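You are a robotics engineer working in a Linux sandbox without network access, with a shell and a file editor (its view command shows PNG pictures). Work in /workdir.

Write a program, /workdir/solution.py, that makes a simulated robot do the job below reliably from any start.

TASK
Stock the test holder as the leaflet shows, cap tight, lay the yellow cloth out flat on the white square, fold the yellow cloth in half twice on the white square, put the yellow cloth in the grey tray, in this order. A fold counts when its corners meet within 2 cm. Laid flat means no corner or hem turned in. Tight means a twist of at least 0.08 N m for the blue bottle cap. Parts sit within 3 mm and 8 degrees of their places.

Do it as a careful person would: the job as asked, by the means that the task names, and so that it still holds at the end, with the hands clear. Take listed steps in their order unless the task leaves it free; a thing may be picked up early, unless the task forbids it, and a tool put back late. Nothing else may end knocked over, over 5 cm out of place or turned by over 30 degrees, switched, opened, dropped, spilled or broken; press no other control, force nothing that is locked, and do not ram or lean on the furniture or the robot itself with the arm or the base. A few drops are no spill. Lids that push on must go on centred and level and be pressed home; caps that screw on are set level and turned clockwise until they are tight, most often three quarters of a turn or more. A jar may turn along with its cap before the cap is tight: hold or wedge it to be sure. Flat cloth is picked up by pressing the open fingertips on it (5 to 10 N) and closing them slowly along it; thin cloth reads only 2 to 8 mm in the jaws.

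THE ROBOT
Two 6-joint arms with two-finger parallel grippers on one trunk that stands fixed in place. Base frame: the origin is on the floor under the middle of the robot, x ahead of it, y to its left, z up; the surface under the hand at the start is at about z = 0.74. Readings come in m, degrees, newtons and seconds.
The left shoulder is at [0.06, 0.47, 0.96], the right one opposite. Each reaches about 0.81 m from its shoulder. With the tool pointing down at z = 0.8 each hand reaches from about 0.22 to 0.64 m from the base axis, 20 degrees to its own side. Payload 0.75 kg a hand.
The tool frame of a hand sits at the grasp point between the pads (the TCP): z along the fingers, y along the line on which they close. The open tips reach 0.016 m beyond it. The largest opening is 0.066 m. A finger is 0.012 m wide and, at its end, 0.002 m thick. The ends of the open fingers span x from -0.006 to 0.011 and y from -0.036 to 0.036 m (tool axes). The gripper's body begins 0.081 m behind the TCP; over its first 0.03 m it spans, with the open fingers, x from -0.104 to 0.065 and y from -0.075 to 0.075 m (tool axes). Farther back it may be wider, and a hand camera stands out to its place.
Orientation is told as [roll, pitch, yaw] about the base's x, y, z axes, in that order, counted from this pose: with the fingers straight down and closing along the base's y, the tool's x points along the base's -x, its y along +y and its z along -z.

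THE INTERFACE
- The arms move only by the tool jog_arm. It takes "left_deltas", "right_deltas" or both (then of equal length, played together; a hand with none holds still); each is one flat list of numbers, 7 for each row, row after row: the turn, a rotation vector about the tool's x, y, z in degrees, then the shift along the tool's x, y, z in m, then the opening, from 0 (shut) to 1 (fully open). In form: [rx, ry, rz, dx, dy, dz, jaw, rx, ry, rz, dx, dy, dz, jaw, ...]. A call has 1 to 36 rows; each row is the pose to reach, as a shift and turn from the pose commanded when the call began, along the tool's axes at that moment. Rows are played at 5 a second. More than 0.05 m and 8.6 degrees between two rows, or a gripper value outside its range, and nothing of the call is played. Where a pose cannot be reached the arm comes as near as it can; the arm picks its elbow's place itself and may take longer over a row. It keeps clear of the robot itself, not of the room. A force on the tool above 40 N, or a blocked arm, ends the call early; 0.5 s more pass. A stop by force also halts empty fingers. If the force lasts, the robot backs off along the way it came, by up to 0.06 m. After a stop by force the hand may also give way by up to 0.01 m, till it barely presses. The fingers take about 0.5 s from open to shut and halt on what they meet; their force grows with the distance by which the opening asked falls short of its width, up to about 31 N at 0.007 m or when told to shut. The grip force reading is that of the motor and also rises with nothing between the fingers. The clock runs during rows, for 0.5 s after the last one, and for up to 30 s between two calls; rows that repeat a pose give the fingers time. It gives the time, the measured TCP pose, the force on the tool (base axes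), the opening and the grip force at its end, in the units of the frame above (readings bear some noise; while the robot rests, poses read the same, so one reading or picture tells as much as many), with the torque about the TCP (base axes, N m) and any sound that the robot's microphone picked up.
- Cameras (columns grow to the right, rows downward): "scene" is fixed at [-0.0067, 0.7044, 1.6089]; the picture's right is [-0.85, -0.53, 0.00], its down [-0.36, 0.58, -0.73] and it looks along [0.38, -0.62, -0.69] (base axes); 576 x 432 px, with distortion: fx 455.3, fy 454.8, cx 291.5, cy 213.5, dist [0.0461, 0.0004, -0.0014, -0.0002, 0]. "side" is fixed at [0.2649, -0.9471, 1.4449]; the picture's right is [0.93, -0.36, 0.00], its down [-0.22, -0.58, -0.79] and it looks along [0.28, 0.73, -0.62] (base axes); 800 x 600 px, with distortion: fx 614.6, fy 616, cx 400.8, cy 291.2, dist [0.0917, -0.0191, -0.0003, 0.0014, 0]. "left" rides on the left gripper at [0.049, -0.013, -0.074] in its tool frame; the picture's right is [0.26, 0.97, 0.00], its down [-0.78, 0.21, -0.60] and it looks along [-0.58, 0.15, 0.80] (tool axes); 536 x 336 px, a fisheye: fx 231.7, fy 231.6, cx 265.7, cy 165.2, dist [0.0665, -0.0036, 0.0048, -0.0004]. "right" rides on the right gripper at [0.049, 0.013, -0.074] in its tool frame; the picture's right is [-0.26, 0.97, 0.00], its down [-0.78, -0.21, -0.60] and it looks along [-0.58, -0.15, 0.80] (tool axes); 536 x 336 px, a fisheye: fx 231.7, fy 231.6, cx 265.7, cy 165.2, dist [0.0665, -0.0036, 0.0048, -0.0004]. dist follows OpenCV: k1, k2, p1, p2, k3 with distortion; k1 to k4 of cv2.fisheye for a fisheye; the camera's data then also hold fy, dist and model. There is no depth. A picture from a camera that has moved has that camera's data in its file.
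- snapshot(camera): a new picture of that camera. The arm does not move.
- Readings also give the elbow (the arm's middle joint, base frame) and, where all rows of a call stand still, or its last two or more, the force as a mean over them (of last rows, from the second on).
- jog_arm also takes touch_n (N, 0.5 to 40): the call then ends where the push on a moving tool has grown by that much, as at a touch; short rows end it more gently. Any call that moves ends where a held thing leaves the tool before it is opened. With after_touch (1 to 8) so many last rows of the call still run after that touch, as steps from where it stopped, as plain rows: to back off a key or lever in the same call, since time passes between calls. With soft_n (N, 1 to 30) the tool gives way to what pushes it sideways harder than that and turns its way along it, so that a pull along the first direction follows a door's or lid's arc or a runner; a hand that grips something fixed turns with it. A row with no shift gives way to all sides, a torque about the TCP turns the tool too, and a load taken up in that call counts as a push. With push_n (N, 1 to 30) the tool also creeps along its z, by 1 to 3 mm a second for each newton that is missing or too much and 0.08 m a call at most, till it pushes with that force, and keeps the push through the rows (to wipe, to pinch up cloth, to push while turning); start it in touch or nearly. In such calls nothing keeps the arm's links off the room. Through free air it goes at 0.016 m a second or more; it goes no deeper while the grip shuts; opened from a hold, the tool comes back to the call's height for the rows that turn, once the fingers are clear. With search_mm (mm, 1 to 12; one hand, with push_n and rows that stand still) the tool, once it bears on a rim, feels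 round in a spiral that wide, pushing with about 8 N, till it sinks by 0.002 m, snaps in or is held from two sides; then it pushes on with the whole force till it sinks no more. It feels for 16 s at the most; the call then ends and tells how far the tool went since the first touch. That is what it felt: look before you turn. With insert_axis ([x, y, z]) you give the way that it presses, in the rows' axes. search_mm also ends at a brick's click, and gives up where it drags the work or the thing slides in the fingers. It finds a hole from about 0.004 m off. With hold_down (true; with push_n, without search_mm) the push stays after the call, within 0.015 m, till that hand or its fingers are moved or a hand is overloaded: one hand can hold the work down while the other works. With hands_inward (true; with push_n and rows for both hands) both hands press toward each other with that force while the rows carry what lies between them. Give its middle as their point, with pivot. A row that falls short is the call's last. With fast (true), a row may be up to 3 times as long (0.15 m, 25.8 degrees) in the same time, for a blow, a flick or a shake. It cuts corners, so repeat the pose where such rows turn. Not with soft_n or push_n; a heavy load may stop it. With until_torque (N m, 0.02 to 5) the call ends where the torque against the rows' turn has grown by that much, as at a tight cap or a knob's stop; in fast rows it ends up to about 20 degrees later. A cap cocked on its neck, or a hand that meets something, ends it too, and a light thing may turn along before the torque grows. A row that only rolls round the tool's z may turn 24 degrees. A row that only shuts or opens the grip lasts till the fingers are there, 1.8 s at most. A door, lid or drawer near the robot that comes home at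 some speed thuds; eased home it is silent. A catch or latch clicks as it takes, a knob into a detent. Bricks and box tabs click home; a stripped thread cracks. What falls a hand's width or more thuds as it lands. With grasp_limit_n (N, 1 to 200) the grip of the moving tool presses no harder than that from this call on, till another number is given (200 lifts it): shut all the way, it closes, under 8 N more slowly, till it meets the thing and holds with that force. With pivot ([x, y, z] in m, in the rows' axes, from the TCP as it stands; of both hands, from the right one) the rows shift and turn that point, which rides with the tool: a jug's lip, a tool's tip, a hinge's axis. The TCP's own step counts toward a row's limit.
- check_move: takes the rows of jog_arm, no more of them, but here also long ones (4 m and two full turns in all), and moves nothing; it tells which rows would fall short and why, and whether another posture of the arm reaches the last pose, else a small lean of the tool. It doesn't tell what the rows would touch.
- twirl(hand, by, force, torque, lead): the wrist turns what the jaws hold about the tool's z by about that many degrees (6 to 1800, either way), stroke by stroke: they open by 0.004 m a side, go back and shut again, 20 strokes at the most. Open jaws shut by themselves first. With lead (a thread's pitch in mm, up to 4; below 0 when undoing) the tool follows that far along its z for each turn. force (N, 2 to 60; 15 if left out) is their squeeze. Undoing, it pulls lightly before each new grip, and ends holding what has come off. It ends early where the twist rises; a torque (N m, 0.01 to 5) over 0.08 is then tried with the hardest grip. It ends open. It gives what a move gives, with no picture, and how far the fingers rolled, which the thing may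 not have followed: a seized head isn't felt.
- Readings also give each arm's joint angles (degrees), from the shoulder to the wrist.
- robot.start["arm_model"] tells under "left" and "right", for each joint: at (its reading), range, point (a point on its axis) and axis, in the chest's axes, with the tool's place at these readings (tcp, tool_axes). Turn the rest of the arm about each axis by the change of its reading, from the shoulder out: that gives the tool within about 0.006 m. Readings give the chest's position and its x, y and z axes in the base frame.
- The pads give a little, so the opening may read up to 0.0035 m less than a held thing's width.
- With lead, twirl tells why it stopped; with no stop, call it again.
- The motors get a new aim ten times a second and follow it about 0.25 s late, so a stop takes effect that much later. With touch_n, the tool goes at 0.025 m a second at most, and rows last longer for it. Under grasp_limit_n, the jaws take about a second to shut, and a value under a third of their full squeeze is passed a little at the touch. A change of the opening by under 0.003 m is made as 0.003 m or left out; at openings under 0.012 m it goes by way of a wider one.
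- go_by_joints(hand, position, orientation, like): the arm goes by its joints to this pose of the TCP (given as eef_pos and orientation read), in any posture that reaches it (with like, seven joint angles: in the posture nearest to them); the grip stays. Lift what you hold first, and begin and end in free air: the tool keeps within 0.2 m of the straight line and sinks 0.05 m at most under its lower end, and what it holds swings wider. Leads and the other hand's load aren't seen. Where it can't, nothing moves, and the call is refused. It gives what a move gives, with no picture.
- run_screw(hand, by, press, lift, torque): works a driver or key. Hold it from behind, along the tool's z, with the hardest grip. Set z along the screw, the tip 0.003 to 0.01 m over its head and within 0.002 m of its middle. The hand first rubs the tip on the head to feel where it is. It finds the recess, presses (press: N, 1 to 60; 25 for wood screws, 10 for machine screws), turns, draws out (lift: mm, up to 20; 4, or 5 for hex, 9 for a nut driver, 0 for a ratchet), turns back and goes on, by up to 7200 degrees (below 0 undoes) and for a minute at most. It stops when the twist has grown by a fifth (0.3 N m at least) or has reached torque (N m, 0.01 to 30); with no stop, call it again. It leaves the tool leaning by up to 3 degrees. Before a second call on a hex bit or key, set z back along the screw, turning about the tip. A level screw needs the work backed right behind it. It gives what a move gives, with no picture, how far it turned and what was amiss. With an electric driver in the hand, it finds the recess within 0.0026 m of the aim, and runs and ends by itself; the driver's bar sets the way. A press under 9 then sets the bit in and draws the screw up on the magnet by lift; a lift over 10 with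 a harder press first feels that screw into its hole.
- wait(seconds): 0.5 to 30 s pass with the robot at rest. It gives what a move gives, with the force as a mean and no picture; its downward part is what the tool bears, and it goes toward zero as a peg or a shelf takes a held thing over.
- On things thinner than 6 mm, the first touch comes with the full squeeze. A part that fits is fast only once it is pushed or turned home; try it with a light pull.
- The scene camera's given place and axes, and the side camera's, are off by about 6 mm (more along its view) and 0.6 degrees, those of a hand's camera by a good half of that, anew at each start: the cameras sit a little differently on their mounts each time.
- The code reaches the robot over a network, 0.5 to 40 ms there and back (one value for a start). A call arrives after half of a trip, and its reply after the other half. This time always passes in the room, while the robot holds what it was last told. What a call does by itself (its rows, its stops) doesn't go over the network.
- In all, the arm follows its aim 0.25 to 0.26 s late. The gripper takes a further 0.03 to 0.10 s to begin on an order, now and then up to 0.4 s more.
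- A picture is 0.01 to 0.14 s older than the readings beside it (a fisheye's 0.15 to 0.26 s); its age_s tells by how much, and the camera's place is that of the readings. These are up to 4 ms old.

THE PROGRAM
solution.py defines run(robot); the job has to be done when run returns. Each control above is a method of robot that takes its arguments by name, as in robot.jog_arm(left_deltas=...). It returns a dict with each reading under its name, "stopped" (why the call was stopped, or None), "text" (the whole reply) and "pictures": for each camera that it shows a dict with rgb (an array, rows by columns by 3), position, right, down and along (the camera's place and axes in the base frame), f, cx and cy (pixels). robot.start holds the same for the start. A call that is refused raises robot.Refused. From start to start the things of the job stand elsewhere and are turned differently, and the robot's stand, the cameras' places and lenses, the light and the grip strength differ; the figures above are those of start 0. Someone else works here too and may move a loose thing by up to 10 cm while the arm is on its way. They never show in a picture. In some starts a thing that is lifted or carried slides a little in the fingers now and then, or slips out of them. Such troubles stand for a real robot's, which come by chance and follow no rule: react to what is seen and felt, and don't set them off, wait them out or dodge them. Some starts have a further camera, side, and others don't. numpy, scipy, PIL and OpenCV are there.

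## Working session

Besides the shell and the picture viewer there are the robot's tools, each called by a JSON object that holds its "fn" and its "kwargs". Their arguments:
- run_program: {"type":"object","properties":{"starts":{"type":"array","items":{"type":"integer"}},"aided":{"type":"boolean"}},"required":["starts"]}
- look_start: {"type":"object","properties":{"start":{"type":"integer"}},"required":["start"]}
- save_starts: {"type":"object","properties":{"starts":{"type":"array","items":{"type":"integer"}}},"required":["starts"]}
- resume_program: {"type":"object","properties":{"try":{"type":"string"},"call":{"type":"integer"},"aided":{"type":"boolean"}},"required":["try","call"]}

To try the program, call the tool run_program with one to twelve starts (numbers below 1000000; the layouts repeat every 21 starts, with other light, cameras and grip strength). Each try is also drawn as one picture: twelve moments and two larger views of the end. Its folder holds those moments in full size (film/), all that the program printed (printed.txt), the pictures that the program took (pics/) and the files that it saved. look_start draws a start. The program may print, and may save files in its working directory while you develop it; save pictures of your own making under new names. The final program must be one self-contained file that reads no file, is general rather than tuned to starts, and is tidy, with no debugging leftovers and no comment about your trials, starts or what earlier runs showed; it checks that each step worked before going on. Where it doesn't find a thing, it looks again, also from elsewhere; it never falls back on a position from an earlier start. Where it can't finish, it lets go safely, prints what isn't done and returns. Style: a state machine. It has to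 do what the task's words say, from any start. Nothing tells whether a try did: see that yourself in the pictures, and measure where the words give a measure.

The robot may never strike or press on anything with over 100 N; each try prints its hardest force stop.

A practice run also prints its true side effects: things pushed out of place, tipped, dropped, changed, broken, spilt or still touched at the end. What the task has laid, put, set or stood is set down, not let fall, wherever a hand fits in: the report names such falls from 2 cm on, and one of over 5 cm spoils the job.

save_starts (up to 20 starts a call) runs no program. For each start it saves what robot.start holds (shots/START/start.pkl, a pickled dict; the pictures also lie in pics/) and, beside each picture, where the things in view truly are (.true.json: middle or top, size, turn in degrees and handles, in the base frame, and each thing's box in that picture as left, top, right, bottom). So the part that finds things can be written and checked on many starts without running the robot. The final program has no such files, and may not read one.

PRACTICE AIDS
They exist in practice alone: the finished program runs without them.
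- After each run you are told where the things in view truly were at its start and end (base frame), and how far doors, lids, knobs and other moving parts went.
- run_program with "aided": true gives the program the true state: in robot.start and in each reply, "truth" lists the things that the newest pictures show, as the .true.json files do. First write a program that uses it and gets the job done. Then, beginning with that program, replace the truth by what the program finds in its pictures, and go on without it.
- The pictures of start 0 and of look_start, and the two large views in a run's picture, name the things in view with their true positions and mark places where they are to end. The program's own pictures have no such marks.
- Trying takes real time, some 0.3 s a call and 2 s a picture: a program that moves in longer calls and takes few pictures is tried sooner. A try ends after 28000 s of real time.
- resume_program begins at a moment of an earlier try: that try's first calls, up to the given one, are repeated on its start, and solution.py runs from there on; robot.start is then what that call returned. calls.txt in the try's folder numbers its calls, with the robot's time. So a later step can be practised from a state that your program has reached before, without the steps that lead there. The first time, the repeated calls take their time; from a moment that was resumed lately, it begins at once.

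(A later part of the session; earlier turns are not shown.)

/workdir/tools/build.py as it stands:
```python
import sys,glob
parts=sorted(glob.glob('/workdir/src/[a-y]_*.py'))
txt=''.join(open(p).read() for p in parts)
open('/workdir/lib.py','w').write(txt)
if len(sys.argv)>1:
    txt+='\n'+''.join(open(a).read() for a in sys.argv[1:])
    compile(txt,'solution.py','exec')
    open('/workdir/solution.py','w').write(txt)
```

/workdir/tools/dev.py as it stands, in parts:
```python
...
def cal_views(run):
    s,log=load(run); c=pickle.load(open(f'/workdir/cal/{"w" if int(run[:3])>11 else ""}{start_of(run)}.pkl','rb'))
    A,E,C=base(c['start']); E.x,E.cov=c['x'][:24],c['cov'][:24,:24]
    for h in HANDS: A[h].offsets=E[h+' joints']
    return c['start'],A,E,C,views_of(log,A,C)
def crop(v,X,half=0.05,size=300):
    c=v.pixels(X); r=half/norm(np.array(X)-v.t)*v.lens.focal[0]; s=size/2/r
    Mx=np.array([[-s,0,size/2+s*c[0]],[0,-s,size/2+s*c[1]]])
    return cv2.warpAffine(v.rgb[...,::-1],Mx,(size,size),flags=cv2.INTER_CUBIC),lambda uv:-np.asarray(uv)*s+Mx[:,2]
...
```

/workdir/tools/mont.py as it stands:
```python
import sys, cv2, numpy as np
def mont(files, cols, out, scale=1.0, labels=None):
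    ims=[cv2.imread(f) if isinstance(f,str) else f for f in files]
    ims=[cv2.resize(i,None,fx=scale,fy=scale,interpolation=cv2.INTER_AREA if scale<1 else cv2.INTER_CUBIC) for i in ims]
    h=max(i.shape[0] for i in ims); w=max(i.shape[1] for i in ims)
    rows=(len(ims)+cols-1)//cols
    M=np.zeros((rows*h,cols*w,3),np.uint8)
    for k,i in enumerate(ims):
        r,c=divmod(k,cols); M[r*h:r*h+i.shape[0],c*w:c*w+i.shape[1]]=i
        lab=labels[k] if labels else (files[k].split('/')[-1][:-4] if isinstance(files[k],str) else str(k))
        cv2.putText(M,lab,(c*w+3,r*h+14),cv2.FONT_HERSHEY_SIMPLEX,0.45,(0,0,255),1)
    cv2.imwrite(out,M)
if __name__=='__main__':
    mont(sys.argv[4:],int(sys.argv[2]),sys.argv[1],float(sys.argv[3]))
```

View /workdir/view/b.png

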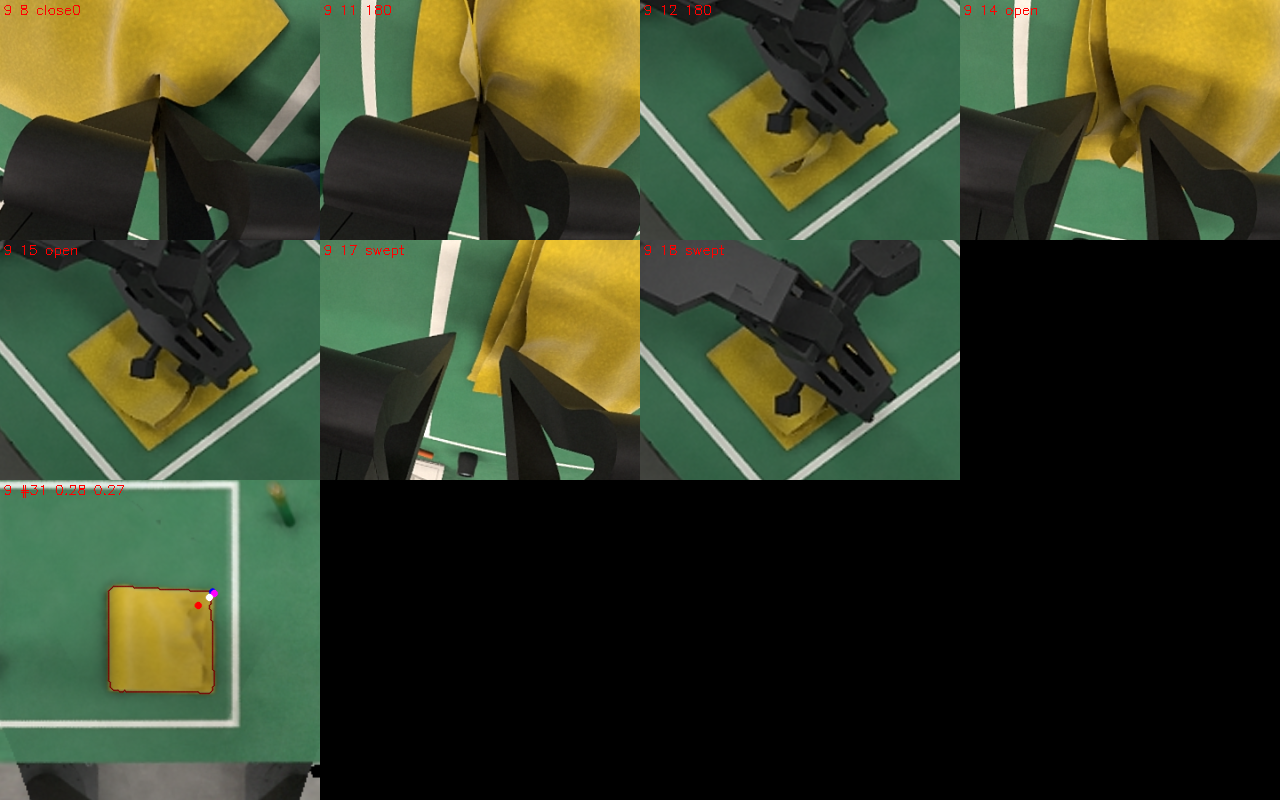

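```bash
cd /workdir && cat > tools/zoom.py <<'E'
"""zoom.py run half centre idx..."""
import sys; sys.path.insert(0,'/workdir/tools')
from dev import *
s,A,E,C,V=cal_views(sys.argv[1]); X=np.array(eval(sys.argv[3])); V=eval(f'V[{sys.argv[4]}]')
mont([crop(v,X,float(sys.argv[2]),400)[0] for v in V],4,'/workdir/view/b.png',labels=[f'{v.k} {v.name} {v.tag}' for v in V])
E
python3 tools/zoom.py 033_start9 0.075 "[0.40,-0.01,0.75]" "1:"
```

```text
(no output)
```

View /workdir/view/b.png

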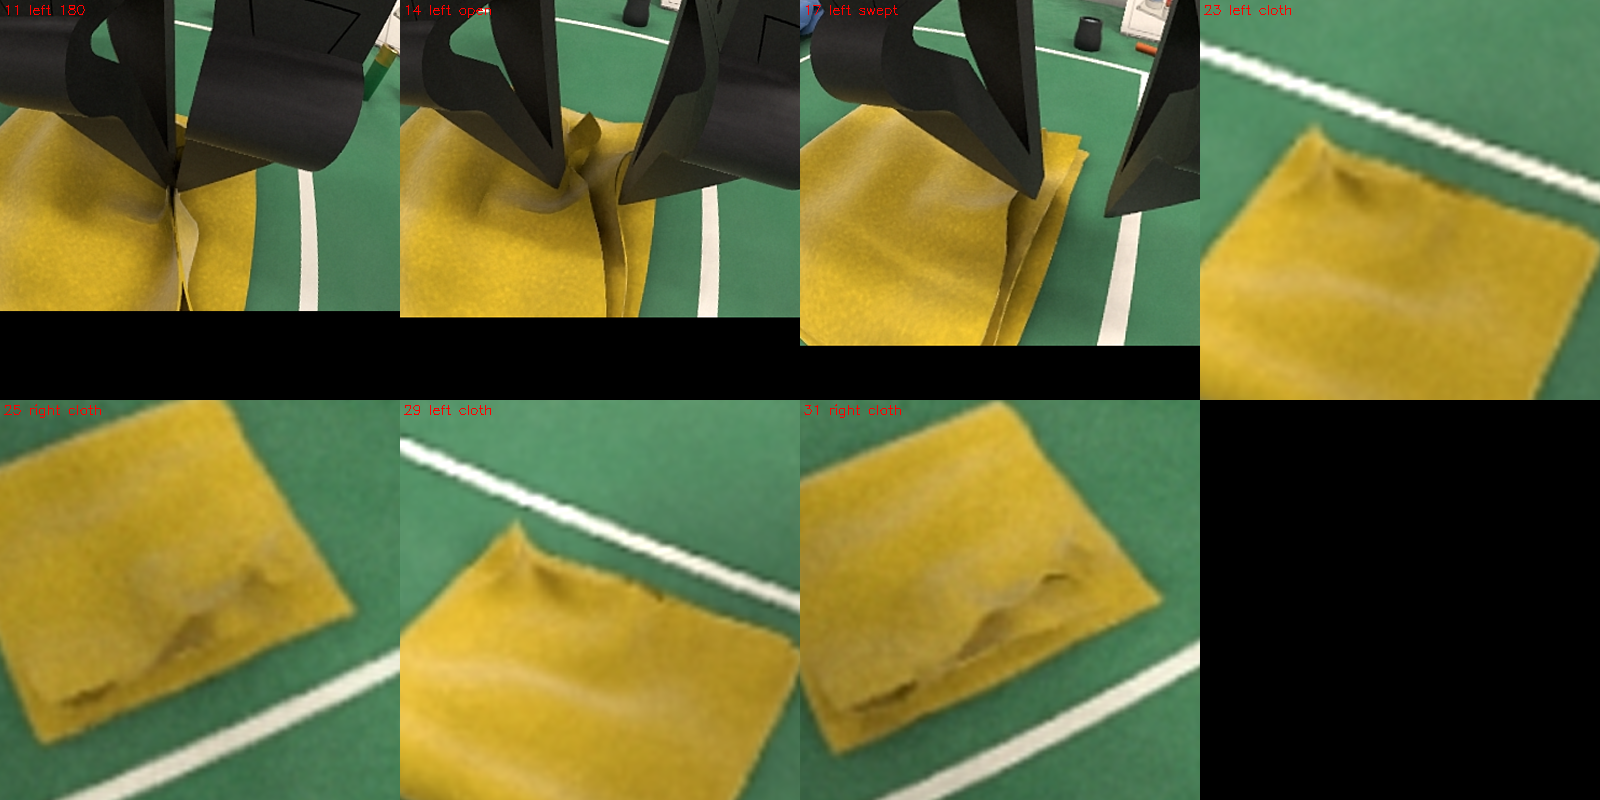

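```bash
cd /workdir; ls; wc -l src/*.py exp/*.py tools/*; cat exp/par.txt; cat tools/go.sh tools/ex.sh
```

```text
cal
exp
lib.py
pics
runs
shots
solution.py
src
start0
tools
view
   170 src/a_geometry.py
   299 src/b_arm.py
   237 src/c_views.py
   195 src/d_shapes.py
   269 src/e_scene.py
   166 src/f_room.py
   123 src/g_parts.py
   186 src/h_stock.py
   491 src/i_cloth.py
     4 exp/c1.py
    27 exp/c2.py
    38 exp/c3.py
    37 exp/c4.py
    30 exp/c5.py
    30 exp/c6.py
    33 exp/c7.py
    15 exp/c8.py
    59 exp/cl0.py
    47 exp/e1.py
    13 exp/e2.py
    29 exp/e3.py
    33 exp/e4.py
    23 exp/e5.py
    28 exp/e6.py
    23 exp/rec.py
    31 exp/ses.py
     8 tools/build.py
    12 tools/calls.py
    13 tools/cl.py
    47 tools/dev.py
     6 tools/ex.sh
    41 tools/fitkin.py
    33 tools/geo.py
     3 tools/go.sh
    14 tools/holds.py
    21 tools/holdtest.py
    31 tools/kin.py
    46 tools/mock.py
    14 tools/mont.py
    14 tools/plot.py
    84 tools/sfm.py
    22 tools/sh.py
    26 tools/stiff.py
    14 tools/track.py
    17 tools/ws.py
     5 tools/zoom.py
  3107 total
dict(off=0.015,a=0.005,b=0.030,d=0.0021,tilt3=4,push=3,side=4,travel=1.0,end=-0.004,low=0.008,drift=0.006,open=0.024,sweep=0.035,sweep_h=0.018)
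#!/bin/bash
# build with the cloth experiments and dry-run
cd /workdir; python3 tools/build.py exp/rec.py exp/ses.py exp/cl0.py exp/c4.py exp/c5.py "$@" && python3 tools/mock.py 9 "[rect([.385,.09],.128,.256),rect([.385,.03],.125,.125)]" 2>&1 | cut -c1-200 | tail -3; rm -f cal/o9_0.pkl
#!/bin/bash
cd /workdir; python3 tools/ws.py 4 0.15 : $1; python3 tools/sh.py 4 320 $1; python3 - <<'X'
import cv2,numpy as np
a,b=cv2.imread('/workdir/view/a.png'),cv2.imread('/workdir/view/b.png'); w=max(a.shape[1],b.shape[1])
cv2.imwrite('/workdir/view/b.png',np.vstack([np.pad(x,((0,0),(0,w-x.shape[1]),(0,0))) for x in (b,a)]))
X
```

```bash
cd /workdir; cat src/a_geometry.py src/b_arm.py
```

```text
import functools
import itertools

import cv2
import numpy as np
from scipy import ndimage, optimize, sparse

cv2.setNumThreads(1)

HANDS = ("left", "right")
UP = np.array([0.0, 0.0, 1.0])
TOOL_DOWN = np.diag([-1.0, 1.0, -1.0])


class Failed(Exception):
    """A step that did not work out."""


class Moved(Failed):
    """Something is not where it was last seen."""


class Blocked(Failed):
    """One arm is in the way of the other."""


# ---------------------------------------------------------------- geometry

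def norm(v):
    return np.linalg.norm(v, axis=-1)


def unit(v):
    v = np.asarray(v, float)
    return v / (norm(v)[..., None] + 1e-12)


def skew(v):
    x, y, z = np.moveaxis(np.asarray(v, float), -1, 0)
    o = np.zeros_like(x)
    return np.stack([np.stack([o, -z, y], -1), np.stack([z, o, -x], -1), np.stack([-y, x, o], -1)], -2)


def rotation(vector):
    return cv2.Rodrigues(np.asarray(vector, float).reshape(3, 1))[0]


def turn_of(R):
    """The rotation vector of a rotation matrix."""
    v = np.array([R[2, 1] - R[1, 2], R[0, 2] - R[2, 0], R[1, 0] - R[0, 1]]) / 2
    s, c = norm(v), (np.trace(R) - 1) / 2
    if c < -0.99:
        return cv2.Rodrigues(R)[0].ravel()
    return v * (np.arctan2(s, c) / s if s > 1e-12 else 1.0)


def about(axis, degrees):
    return rotation(np.eye(3)["xyz".index(axis)] * np.radians(degrees))


def nearest_rotation(M):
    u, _, vt = np.linalg.svd(M)
    return u @ vt


def tool_axes(heading, lean=0.0, roll=0.0):
    """Fingers down, leaning out by `lean` toward `heading`, rolled about themselves (degrees)."""
    return about("z", heading) @ about("y", -lean) @ about("z", roll) @ TOOL_DOWN


def from_angles(angles):
    return about("z", angles[2]) @ about("y", angles[1]) @ about("x", angles[0]) @ TOOL_DOWN


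def to_angles(R):
    M = R @ TOOL_DOWN
    return np.degrees([np.arctan2(M[2, 1], M[2, 2]), -np.arcsin(np.clip(M[2, 0], -1, 1)), np.arctan2(M[1, 0], M[0, 0])])


def between(first, second, share):
    """The pose some share of the way from one pose to another."""
    (p0, R0), (p1, R1) = first, second
    return p0 + (p1 - p0) * share, rotation(turn_of(R1 @ R0.T) * share) @ R0


def heading_of(v):
    return float(np.degrees(np.arctan2(v[1], v[0])))


def toward(heading):
    return np.array([np.cos(np.radians(heading)), np.sin(np.radians(heading)), 0.0])


def wrap(degrees):
    return (degrees + 180) % 360 - 180


def angle_between(a, b):
    return float(np.degrees(np.arccos(np.clip(unit(a) @ unit(b), -1, 1))))


def at_height(xy, z):
    xy = np.asarray(xy, float)[..., :2]
    return np.concatenate([xy, np.broadcast_to(z, xy.shape[:-1])[..., None]], -1)


def ramp(value, low, high):
    """0 at `low`, 1 at `high`, straight in between."""
    return np.clip((value - low) / (high - low), 0, 1)


def frame_around(axis):
    """Three axes, as columns, of which the third is the given one."""
    side = unit(np.cross(UP, axis)) if abs(axis[2]) < 0.9 else unit(np.cross(axis, [1.0, 0.0, 0.0]))
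    return np.stack([side, np.cross(axis, side), axis], 1)


def circle(count):
    angles = np.arange(count) * 2 * np.pi / count
    return np.stack([np.cos(angles), np.sin(angles), 0 * angles], 1)


def sample(image, uv):
    """Bilinear values of an image at pixel positions of any shape."""
    flat = np.nan_to_num(np.asarray(uv, np.float32).reshape(-1, 2), nan=-9.0)
    count = len(flat)
    grid = np.resize(flat, (count // 1000 + 1, 1000, 2)) if count else np.zeros((1, 1, 2), np.float32)
    values = cv2.remap(image, grid, None, cv2.INTER_LINEAR, borderMode=cv2.BORDER_CONSTANT, borderValue=0)
    return values.reshape((-1,) + image.shape[2:])[:count].reshape(np.shape(uv)[:-1] + image.shape[2:])


class Lens:
    """Maps between directions in a camera's own axes and its pixels."""

    def __init__(self, picture):
        self.focal = np.array([picture["f"], picture.get("fy", picture["f"])])
        self.centre = np.array([picture["cx"], picture["cy"]])
        self.k = np.r_[picture.get("dist", []), np.zeros(5)][:5]
        self.fisheye = picture.get("model") == "fisheye"

    def distort(self, xy):
        k, (x, y) = self.k, np.moveaxis(xy, -1, 0)
        r2 = np.minimum(x * x + y * y, 2.0)
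        s = 1 + r2 * (k[0] + r2 * (k[1] + r2 * k[4]))
        return np.stack([x * s + 2 * k[2] * x * y + k[3] * (r2 + 2 * x * x),
                         y * s + k[2] * (r2 + 2 * y * y) + 2 * k[3] * x * y], -1)

    def spread(self, angle):
        k, a2 = self.k, np.minimum(angle * angle, 2.5)
        return angle * (1 + a2 * (k[0] + a2 * (k[1] + a2 * (k[2] + a2 * k[3]))))

    def pixels(self, X):
        if self.fisheye:
            r = np.hypot(X[..., 0], X[..., 1]) + 1e-12
            xy = X[..., :2] * (self.spread(np.arctan2(r, X[..., 2])) / r)[..., None]
        else:
            xy = self.distort(X[..., :2] / np.maximum(X[..., 2:], 1e-3))
        return xy * self.focal + self.centre

    def directions(self, uv):
        xy = (np.asarray(uv, float) - self.centre) / self.focal
        if self.fisheye:
            r, angles = norm(xy) + 1e-12, np.linspace(0, 1.6, 800)
            angle = np.interp(r, self.spread(angles), angles)
            return np.concatenate([xy * (np.sin(angle) / r)[..., None], np.cos(angle)[..., None]], -1)
        ideal = xy.copy()
        for _ in range(8):
            ideal += xy - self.distort(ideal)
        return unit(at_height(ideal, 1.0))


# ---------------------------------------------------------------- arms

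# A finger at some places along the tool's z: its span in x, and its inner and outer face beyond the opening.
FINGER = 0.001 * np.array([[-80, -24, 24, 7.0, 26.0], [-52, -28, 29, 6.5, 26.0], [-36, -21, 20, 5.0, 23.5],
                           [10, -2.5, 9, 0.5, 4.0], [16, -0.5, 8, 0.0, 2.0]]).T


HAND_BALLS = 0.001 * np.array([[3, 0, 0, 25], [0, 0, -45, 45], [0, -50, -90, 36], [0, 50, -90, 36], [0, 0, -100, 45],
                               [48, 0, -85, 32], [-80, 0, -105, 38], [-80, 0, -135, 38]])


def finger_distance(X, opening):
    """Roughly how far points, in tool axes, lie from the fingers."""
    x, y, z = X[..., 0], np.abs(X[..., 1]) - opening / 2, X[..., 2]
    low, high, inner, outer = (np.interp(z, FINGER[0], column) for column in FINGER[1:])
    return np.maximum.reduce([low - x, x - high, inner - y, y - outer, z - FINGER[0, -1]])


def hand_points(opening):
    """Points all over a hand, in tool axes, and the room that each should keep."""
    fingers = [[x, side * (y + opening / 2), z] for z in (0.016, 0.01, 0.002, -0.008, -0.02, -0.036, -0.052, -0.07)
               for low, high, *faces in [[np.interp(z, FINGER[0], column) for column in FINGER[1:]]]
               for x in np.linspace(low, high, 4) for y in faces for side in (-1, 1)]
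    blocks = [((-25, 25), range(-75, 76, 25), (-78, -103)), ((40, 65), (-25, 0, 25), (-70, -97)),
              ((-108, -85, -60), (-28, 0, 28), (-98, -140)), ((-38, 0, 38), (-38, 0, 38), (-140, -200))]
    body = 0.001 * np.array([point for block in blocks for point in itertools.product(*block)])
    return np.vstack([fingers, body]), np.r_[np.zeros(len(fingers)), np.full(len(body), 0.008)]


class Chain:
    """The kinematics of one arm, as its motors tell them."""

    USED = [0, 1, 3, 4, 5, 6]
    MASSES = np.array([0.79, 0.32, 0.41, 0.12, 0.6])

    def __init__(self, model, chest, chest_axes):
        self.zero = np.radians(np.array(model["at"])[self.USED])
        self.limits = np.radians(np.array(model["range"])[self.USED])
        self.points = np.array(model["point"])[self.USED] @ chest_axes + chest
        self.axes = unit(np.array(model["axis"])[self.USED] @ chest_axes)
        self.tcp = np.array(model["tcp"]) @ chest_axes + chest
        self.tool = nearest_rotation((np.array(model["tool_axes"]) @ chest_axes).T)
        self.shoulder = self.points[1]

    def frames(self, q):
        R, t, axes, points = np.eye(3), np.zeros(3), np.empty((6, 3)), np.empty((6, 3))
        for j in range(6):
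            axes[j], points[j] = R @ self.axes[j], R @ self.points[j] + t
            R = R @ rotation(self.axes[j] * (q[j] - self.zero[j]))
            t = points[j] - R @ self.points[j]
        return R @ self.tcp + t, R @ self.tool, axes, points

    def pose(self, q):
        return self.frames(q)[:2]

    def jacobian(self, q, point=None):
        p, _, axes, points = self.frames(q)
        return np.vstack([np.cross(axes, (p if point is None else point) - points).T, axes.T])

    def posture(self, p, R):
        """Joint angles with the elbow up and the wrist bent down that come near a pose."""
        wrist = p - R[:, 2] * norm(self.tcp - self.points[4])
        span = wrist - self.shoulder
        upper, fore = self.points[2] - self.shoulder, self.points[4] - self.points[2]
        a, b, c = norm(upper), norm(fore), norm(span)
        if not abs(a - b) + 0.1 < c < a + b - 0.002:
            return None
        out = unit(at_height(upper + fore, 0.0))
        slope = lambda v: np.arctan2(v[2], v @ out)
        upper_slope = np.arcsin(span[2] / c) + np.arccos((a * a + c * c - b * b) / (2 * a * c))
        fore_slope = np.arcsin(span[2] / c) - np.arccos((b * b + c * c - a * a) / (2 * b * c))
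        q = self.zero.copy()
        q[0] += np.radians(wrap(heading_of(span) - heading_of(out))) * np.sign(self.axes[0, 2])
        q[1] += slope(upper) - upper_slope
        q[2] += slope(fore) - fore_slope - (slope(upper) - upper_slope)
        q[3:] = 0.0
        _, straight, axes, _ = self.frames(q)
        forward, across = straight[:, 2], axes[4]
        bend = np.cross(forward, R[:, 2])
        q[4] = np.arctan2(norm(bend), forward @ R[:, 2])
        q[3] = np.arctan2(np.cross(across, bend) @ axes[3], across @ bend)
        _, unrolled, axes, _ = self.frames(q)
        q[5] = np.arctan2(np.cross(unrolled[:, 0], R[:, 0]) @ axes[5], unrolled[:, 0] @ R[:, 0])
        return q

    def weight_torque(self, q):
        _, R, axes, points = self.frames(q)
        middles = np.vstack([(points[1:5] + points[2:6]) / 2, points[5] + R @ [-0.015, 0.0, 0.01]])
        return np.array([axes[j] @ np.cross(middles[j - 1:] - points[j], -9.81 * UP).T @ self.MASSES[j - 1:]
                         for j in (1, 2)])


class Arm:
    """One arm. Poses are true poses: the calibrated joint offsets, sag and friction are allowed for."""

    STEP, STEP_DEGREES = 0.04, 7.5
    MAX_OPENING = 0.066
    GIVE = np.radians([0.55, 0.3, 0.25, 1.2, 1.2, 5.7])

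    def __init__(self, robot, hand):
        start = robot.start
        self.robot, self.hand = robot, hand
        self.chain = Chain(start["arm_model"][hand], np.array(start["chest position"]), np.array(start["chest axes"]))
        self.offsets = np.zeros(6)
        self.jaw = 1.0
        self.read(start, astray=True)

    def read(self, reply, astray=False):
        """Take in a reply; `astray` tells that the call has left the commanded pose unknown."""
        self.reply = reply
        self.opening, self.squeeze = reply[self.hand + "_opening"], reply[self.hand + "_gripper_force"]
        self.force = np.array(reply.get(self.hand + "_mean force", reply[self.hand + "_wrist_force"]))
        q = np.radians(np.array(reply[self.hand + "_joint angles"])[Chain.USED])
        p, R = self.chain.pose(q)
        weights = np.array([1, 1, 1, 0.15, 0.15, 0.15])
        J = self.chain.jacobian(q) * weights[:, None]
        miss = np.r_[reply[self.hand + "_eef_pos"] - p, turn_of(from_angles(reply[self.hand + "_orientation"]) @ R.T)] * weights
        self.q = q + np.linalg.solve(J.T @ J + 0.15 ** 2 * np.eye(6), J.T @ miss)
        if astray or reply.get("stopped"):
            self.command, self.astray = self.q - self.lag(self.q, 0), True

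    def check_stop(self):
        """A call may end because something left the fingers; any other stop is a fault."""
        if self.reply["stopped"] and "left the tool" not in self.reply["stopped"]:
            raise Failed(f"an arm was {self.reply['stopped']}")

    @property
    def pose(self):
        return self.chain.pose(self.q + self.offsets)

    def joints_for(self, p, R, margin=3.0):
        """Motor angles for a true pose, or None where it is out of reach."""
        q = self.chain.posture(np.asarray(p, float), R)
        if q is None:
            return None
        q = q - self.offsets
        low, high = np.maximum(self.chain.limits[:, 0], np.radians([-180, -180, 11, -123, 7, -180])), self.chain.limits[:, 1]
        return q if min((q - low).min(), (high - q).min(), np.radians(123) - q[3]) > np.radians(margin) else None

    def strain(self, q):
        """A cost for postures near the ends of the arm's range."""
        elbow, twist, bend, roll = np.abs(np.degrees(q[2:]))
        return ramp(elbow, 45, 14) + ramp(bend, 30, 10) + 0.4 * ramp(twist, 20, 120) + 0.3 * ramp(roll, 0, 180) ** 2

    def bulk(self, q):
        """Balls that cover the arm from the elbow on: their middles and radii."""
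        p, R, _, joints = self.chain.frames(q + self.offsets)
        links = np.vstack([np.linspace(joints[2], joints[4], 9), np.linspace(joints[4], p - R[:, 2] * 0.13, 4)])
        return np.vstack([p + HAND_BALLS[:, :3] @ R.T, links]), np.r_[HAND_BALLS[:, 3], np.full(len(links), 0.05)]

    def gap_to(self, other, q, other_q):
        """The room between two arms at some motor angles."""
        (mine, my_radii), (theirs, their_radii) = self.bulk(q), other.bulk(other_q)
        return (norm(mine[:, None] - theirs) - my_radii[:, None] - their_radii).min()

    def heading_to(self, point):
        return heading_of(np.asarray(point)[:2] - self.chain.shoulder[:2])

    def distance_to(self, point):
        return norm(np.asarray(point)[..., :2] - self.chain.shoulder[:2])

    def lag(self, q, direction):
        """How far the joints rest from their command after moving in a direction (-1 to 1 for each)."""
        shoulder, elbow = self.chain.weight_torque(q)
        sag = np.array([0.0, 0.171 * shoulder, 0.163 * elbow, 0.0, 0.03, 0.0])
        friction = np.array([0.26, 0.101 * abs(shoulder), 0.40, 0.10, 0.08, 0.32])
        return np.radians(sag - friction * direction)

    def commands_for(self, path):
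        """Joint commands that lead along a path of motor angles."""
        commands, before, middle = [], self.q, self.lag(self.q, 0)
        direction = np.clip((self.q - self.command - middle) / (self.lag(self.q, 1) - middle), -1, 1)
        for q in path:
            direction = np.clip(direction + (q - before) / np.radians(0.06), -1, 1)
            commands.append(q - self.lag(q, direction))
            before = q
        return commands

    def command_to_push(self, q, force):
        """The joint command with which the tool, held up at some motor angles, pushes with a force."""
        torque = np.asarray(force) @ self.chain.jacobian(q)[:3]
        return q - self.lag(q, np.clip(torque / 0.3, -1, 1)) + self.GIVE * torque

    def swing(self, q):
        """Go by the joints, through free air; the commanded pose is known afterwards."""
        command = q - self.lag(q, np.clip((q - self.q) / np.radians(0.06), -1, 1))
        p, R = self.chain.pose(command)
        try:
            reply = self.robot.go_by_joints(hand=self.hand, position=p.tolist(), orientation=to_angles(R).tolist(),
                                            like=np.insert(np.degrees(command), 2, 0.0).tolist())
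        except self.robot.Refused as refusal:
            raise Failed(f"the {self.hand} arm finds no way ({refusal})")
        self.command, self.astray = command, False
        self.read(reply)

    def rows_for(self, commands, jaws):
        p0, R0 = self.chain.pose(self.command)
        rows = []
        for command, jaw in zip(commands, jaws):
            p, R = self.chain.pose(command)
            rows += [*np.degrees(turn_of(R0.T @ R)), *(R0.T @ (p - p0)), jaw]
        return [round(float(v), 6) for v in rows]

    def rows_needed(self, poses, step, start=None):
        """How many rows each straight line through some poses takes."""
        poses = [start or self.pose] + list(poses)
        return [int(np.ceil(max(norm(p1 - p0) / step, np.degrees(norm(turn_of(R1 @ R0.T))) / self.STEP_DEGREES, 1e-6)))
                for (p0, R0), (p1, R1) in zip(poses, poses[1:])]

    def path_through(self, poses, counts=None, start=None):
        """Motor angles along straight lines through true poses, or None where one is out of reach."""
        counts = self.rows_needed(poses, self.STEP, start) if counts is None else counts
        path = [self.joints_for(*between(first, second, (k + 1) / count), margin=-2.0)
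                for first, second, count in zip([start or self.pose] + list(poses), poses, counts) for k in range(count)]
        if any(q is None for q in path) or np.abs(np.diff([path[0]] + path, axis=0)).max() > 0.6:
            return None
        return path

    def move(self, poses, **options):
        return move({self: poses}, **options)

    def shift(self, vector, **options):
        p, R = self.pose
        return self.move([(p + vector, R)], **options)

    def bear(self, q, force):
        """Push with a force on what holds the tool up at some motor angles; without force, come to rest there."""
        return play({self: [self.command_to_push(q, force)]})

    def roll(self, degrees):
        """Turn the last joint alone, clockwise as seen from the wrist. Gives the twist that it then reads."""
        count = int(np.ceil(abs(degrees) / 20))
        commands = [self.command + np.eye(6)[5] * np.radians(degrees) * (k + 1) / count for k in range(count)]
        reply = self.robot.jog_arm(**{self.hand + "_deltas": self.rows_for(commands, [self.jaw] * count)})
        self.command = commands[-1]
        self.read(reply)
        return -np.array(reply[self.hand + "_torque"]) @ self.pose[1][:, 2]

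    def aim(self, own, goal, within=0.0004):
        """Bring a point that rides with the tool over a goal, by the wrist alone, whose joints stick least."""
        for _ in range(3):
            p, R = self.pose
            miss = (goal - p - R @ own)[:2]
            if norm(miss) < within:
                break
            J = self.chain.jacobian(self.q + self.offsets, p + R @ own)[:2, 3:5]
            change = np.zeros(6)
            change[3:5] = np.linalg.solve(J.T @ J + 0.015 ** 2 * np.eye(2), J.T @ miss)
            slack = self.commands_for([self.q + change])[0] - self.command
            play({self: [self.command + np.where(change * slack > change ** 2, slack, change) * (change != 0)]})

    def grip(self, opening, rows=1, **options):
        """Set the fingers to an opening in metres, evenly over some rows."""
        jaws = np.linspace(self.jaw, np.clip(opening / self.MAX_OPENING, 0, 1), rows + 1)[1:]
        deltas = [v for jaw in jaws for v in [0.0] * 6 + [float(jaw)]]
        self.jaw = float(jaws[-1])
        self.read(self.robot.jog_arm(**{self.hand + "_deltas": deltas}, **options), astray="push_n" in options)

    def press(self, force, rows=3, **options):
        """Creep straight down until the tool pushes with a force."""
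        self.grip(self.jaw * self.MAX_OPENING, rows, push_n=force, **options)

    def pause(self, seconds=0.5):
        self.read(self.robot.wait(seconds=seconds))


def play(commands, opening=None, **options):
    """Run joint commands of one arm, or of both side by side; tells whether nothing stopped them."""
    arms = list(commands)
    given = np.array([[arm.command] + list(commands[arm]) for arm in arms]).swapaxes(0, 1)
    rows = []
    for before, after in zip(given, given[1:]):
        count = max(arm.rows_needed([arm.chain.pose(b)], 0.045, arm.chain.pose(a))[0] for arm, a, b in zip(arms, before, after))
        rows += [before + (after - before) * (k + 1) / count for k in range(count)]
    jaws = [np.linspace(arm.jaw, arm.jaw if opening is None else min(opening / arm.MAX_OPENING, 1), len(rows) + 1)[1:] for arm in arms]
    for k in range(0, len(rows), 36):
        part = np.array(rows[k:k + 36])
        reply = arms[0].robot.jog_arm(**{arm.hand + "_deltas": arm.rows_for(part[:, n], jaws[n][k:k + 36])
                                         for n, arm in enumerate(arms)}, **options)
        for n, arm in enumerate(arms):
            arm.command, arm.jaw = part[-1, n], float(jaws[n][k:k + 36][-1])
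            arm.read(reply, astray="push_n" in options)
        if reply["stopped"]:
            return False
    return True


def move(ways, step=Arm.STEP, rest=0, **options):
    """Lead one hand, or both side by side, along straight lines through true poses."""
    counts = np.max([arm.rows_needed(poses, step) for arm, poses in ways.items()], axis=0)
    commands = {}
    for arm, poses in ways.items():
        path = arm.path_through(poses, counts)
        if path is None:
            raise Failed(f"the {arm.hand} hand has no straight way to {np.round(poses[-1][0], 3)}")
        commands[arm] = arm.commands_for(path + path[-1:] * rest)
    return play(commands, **options)
```

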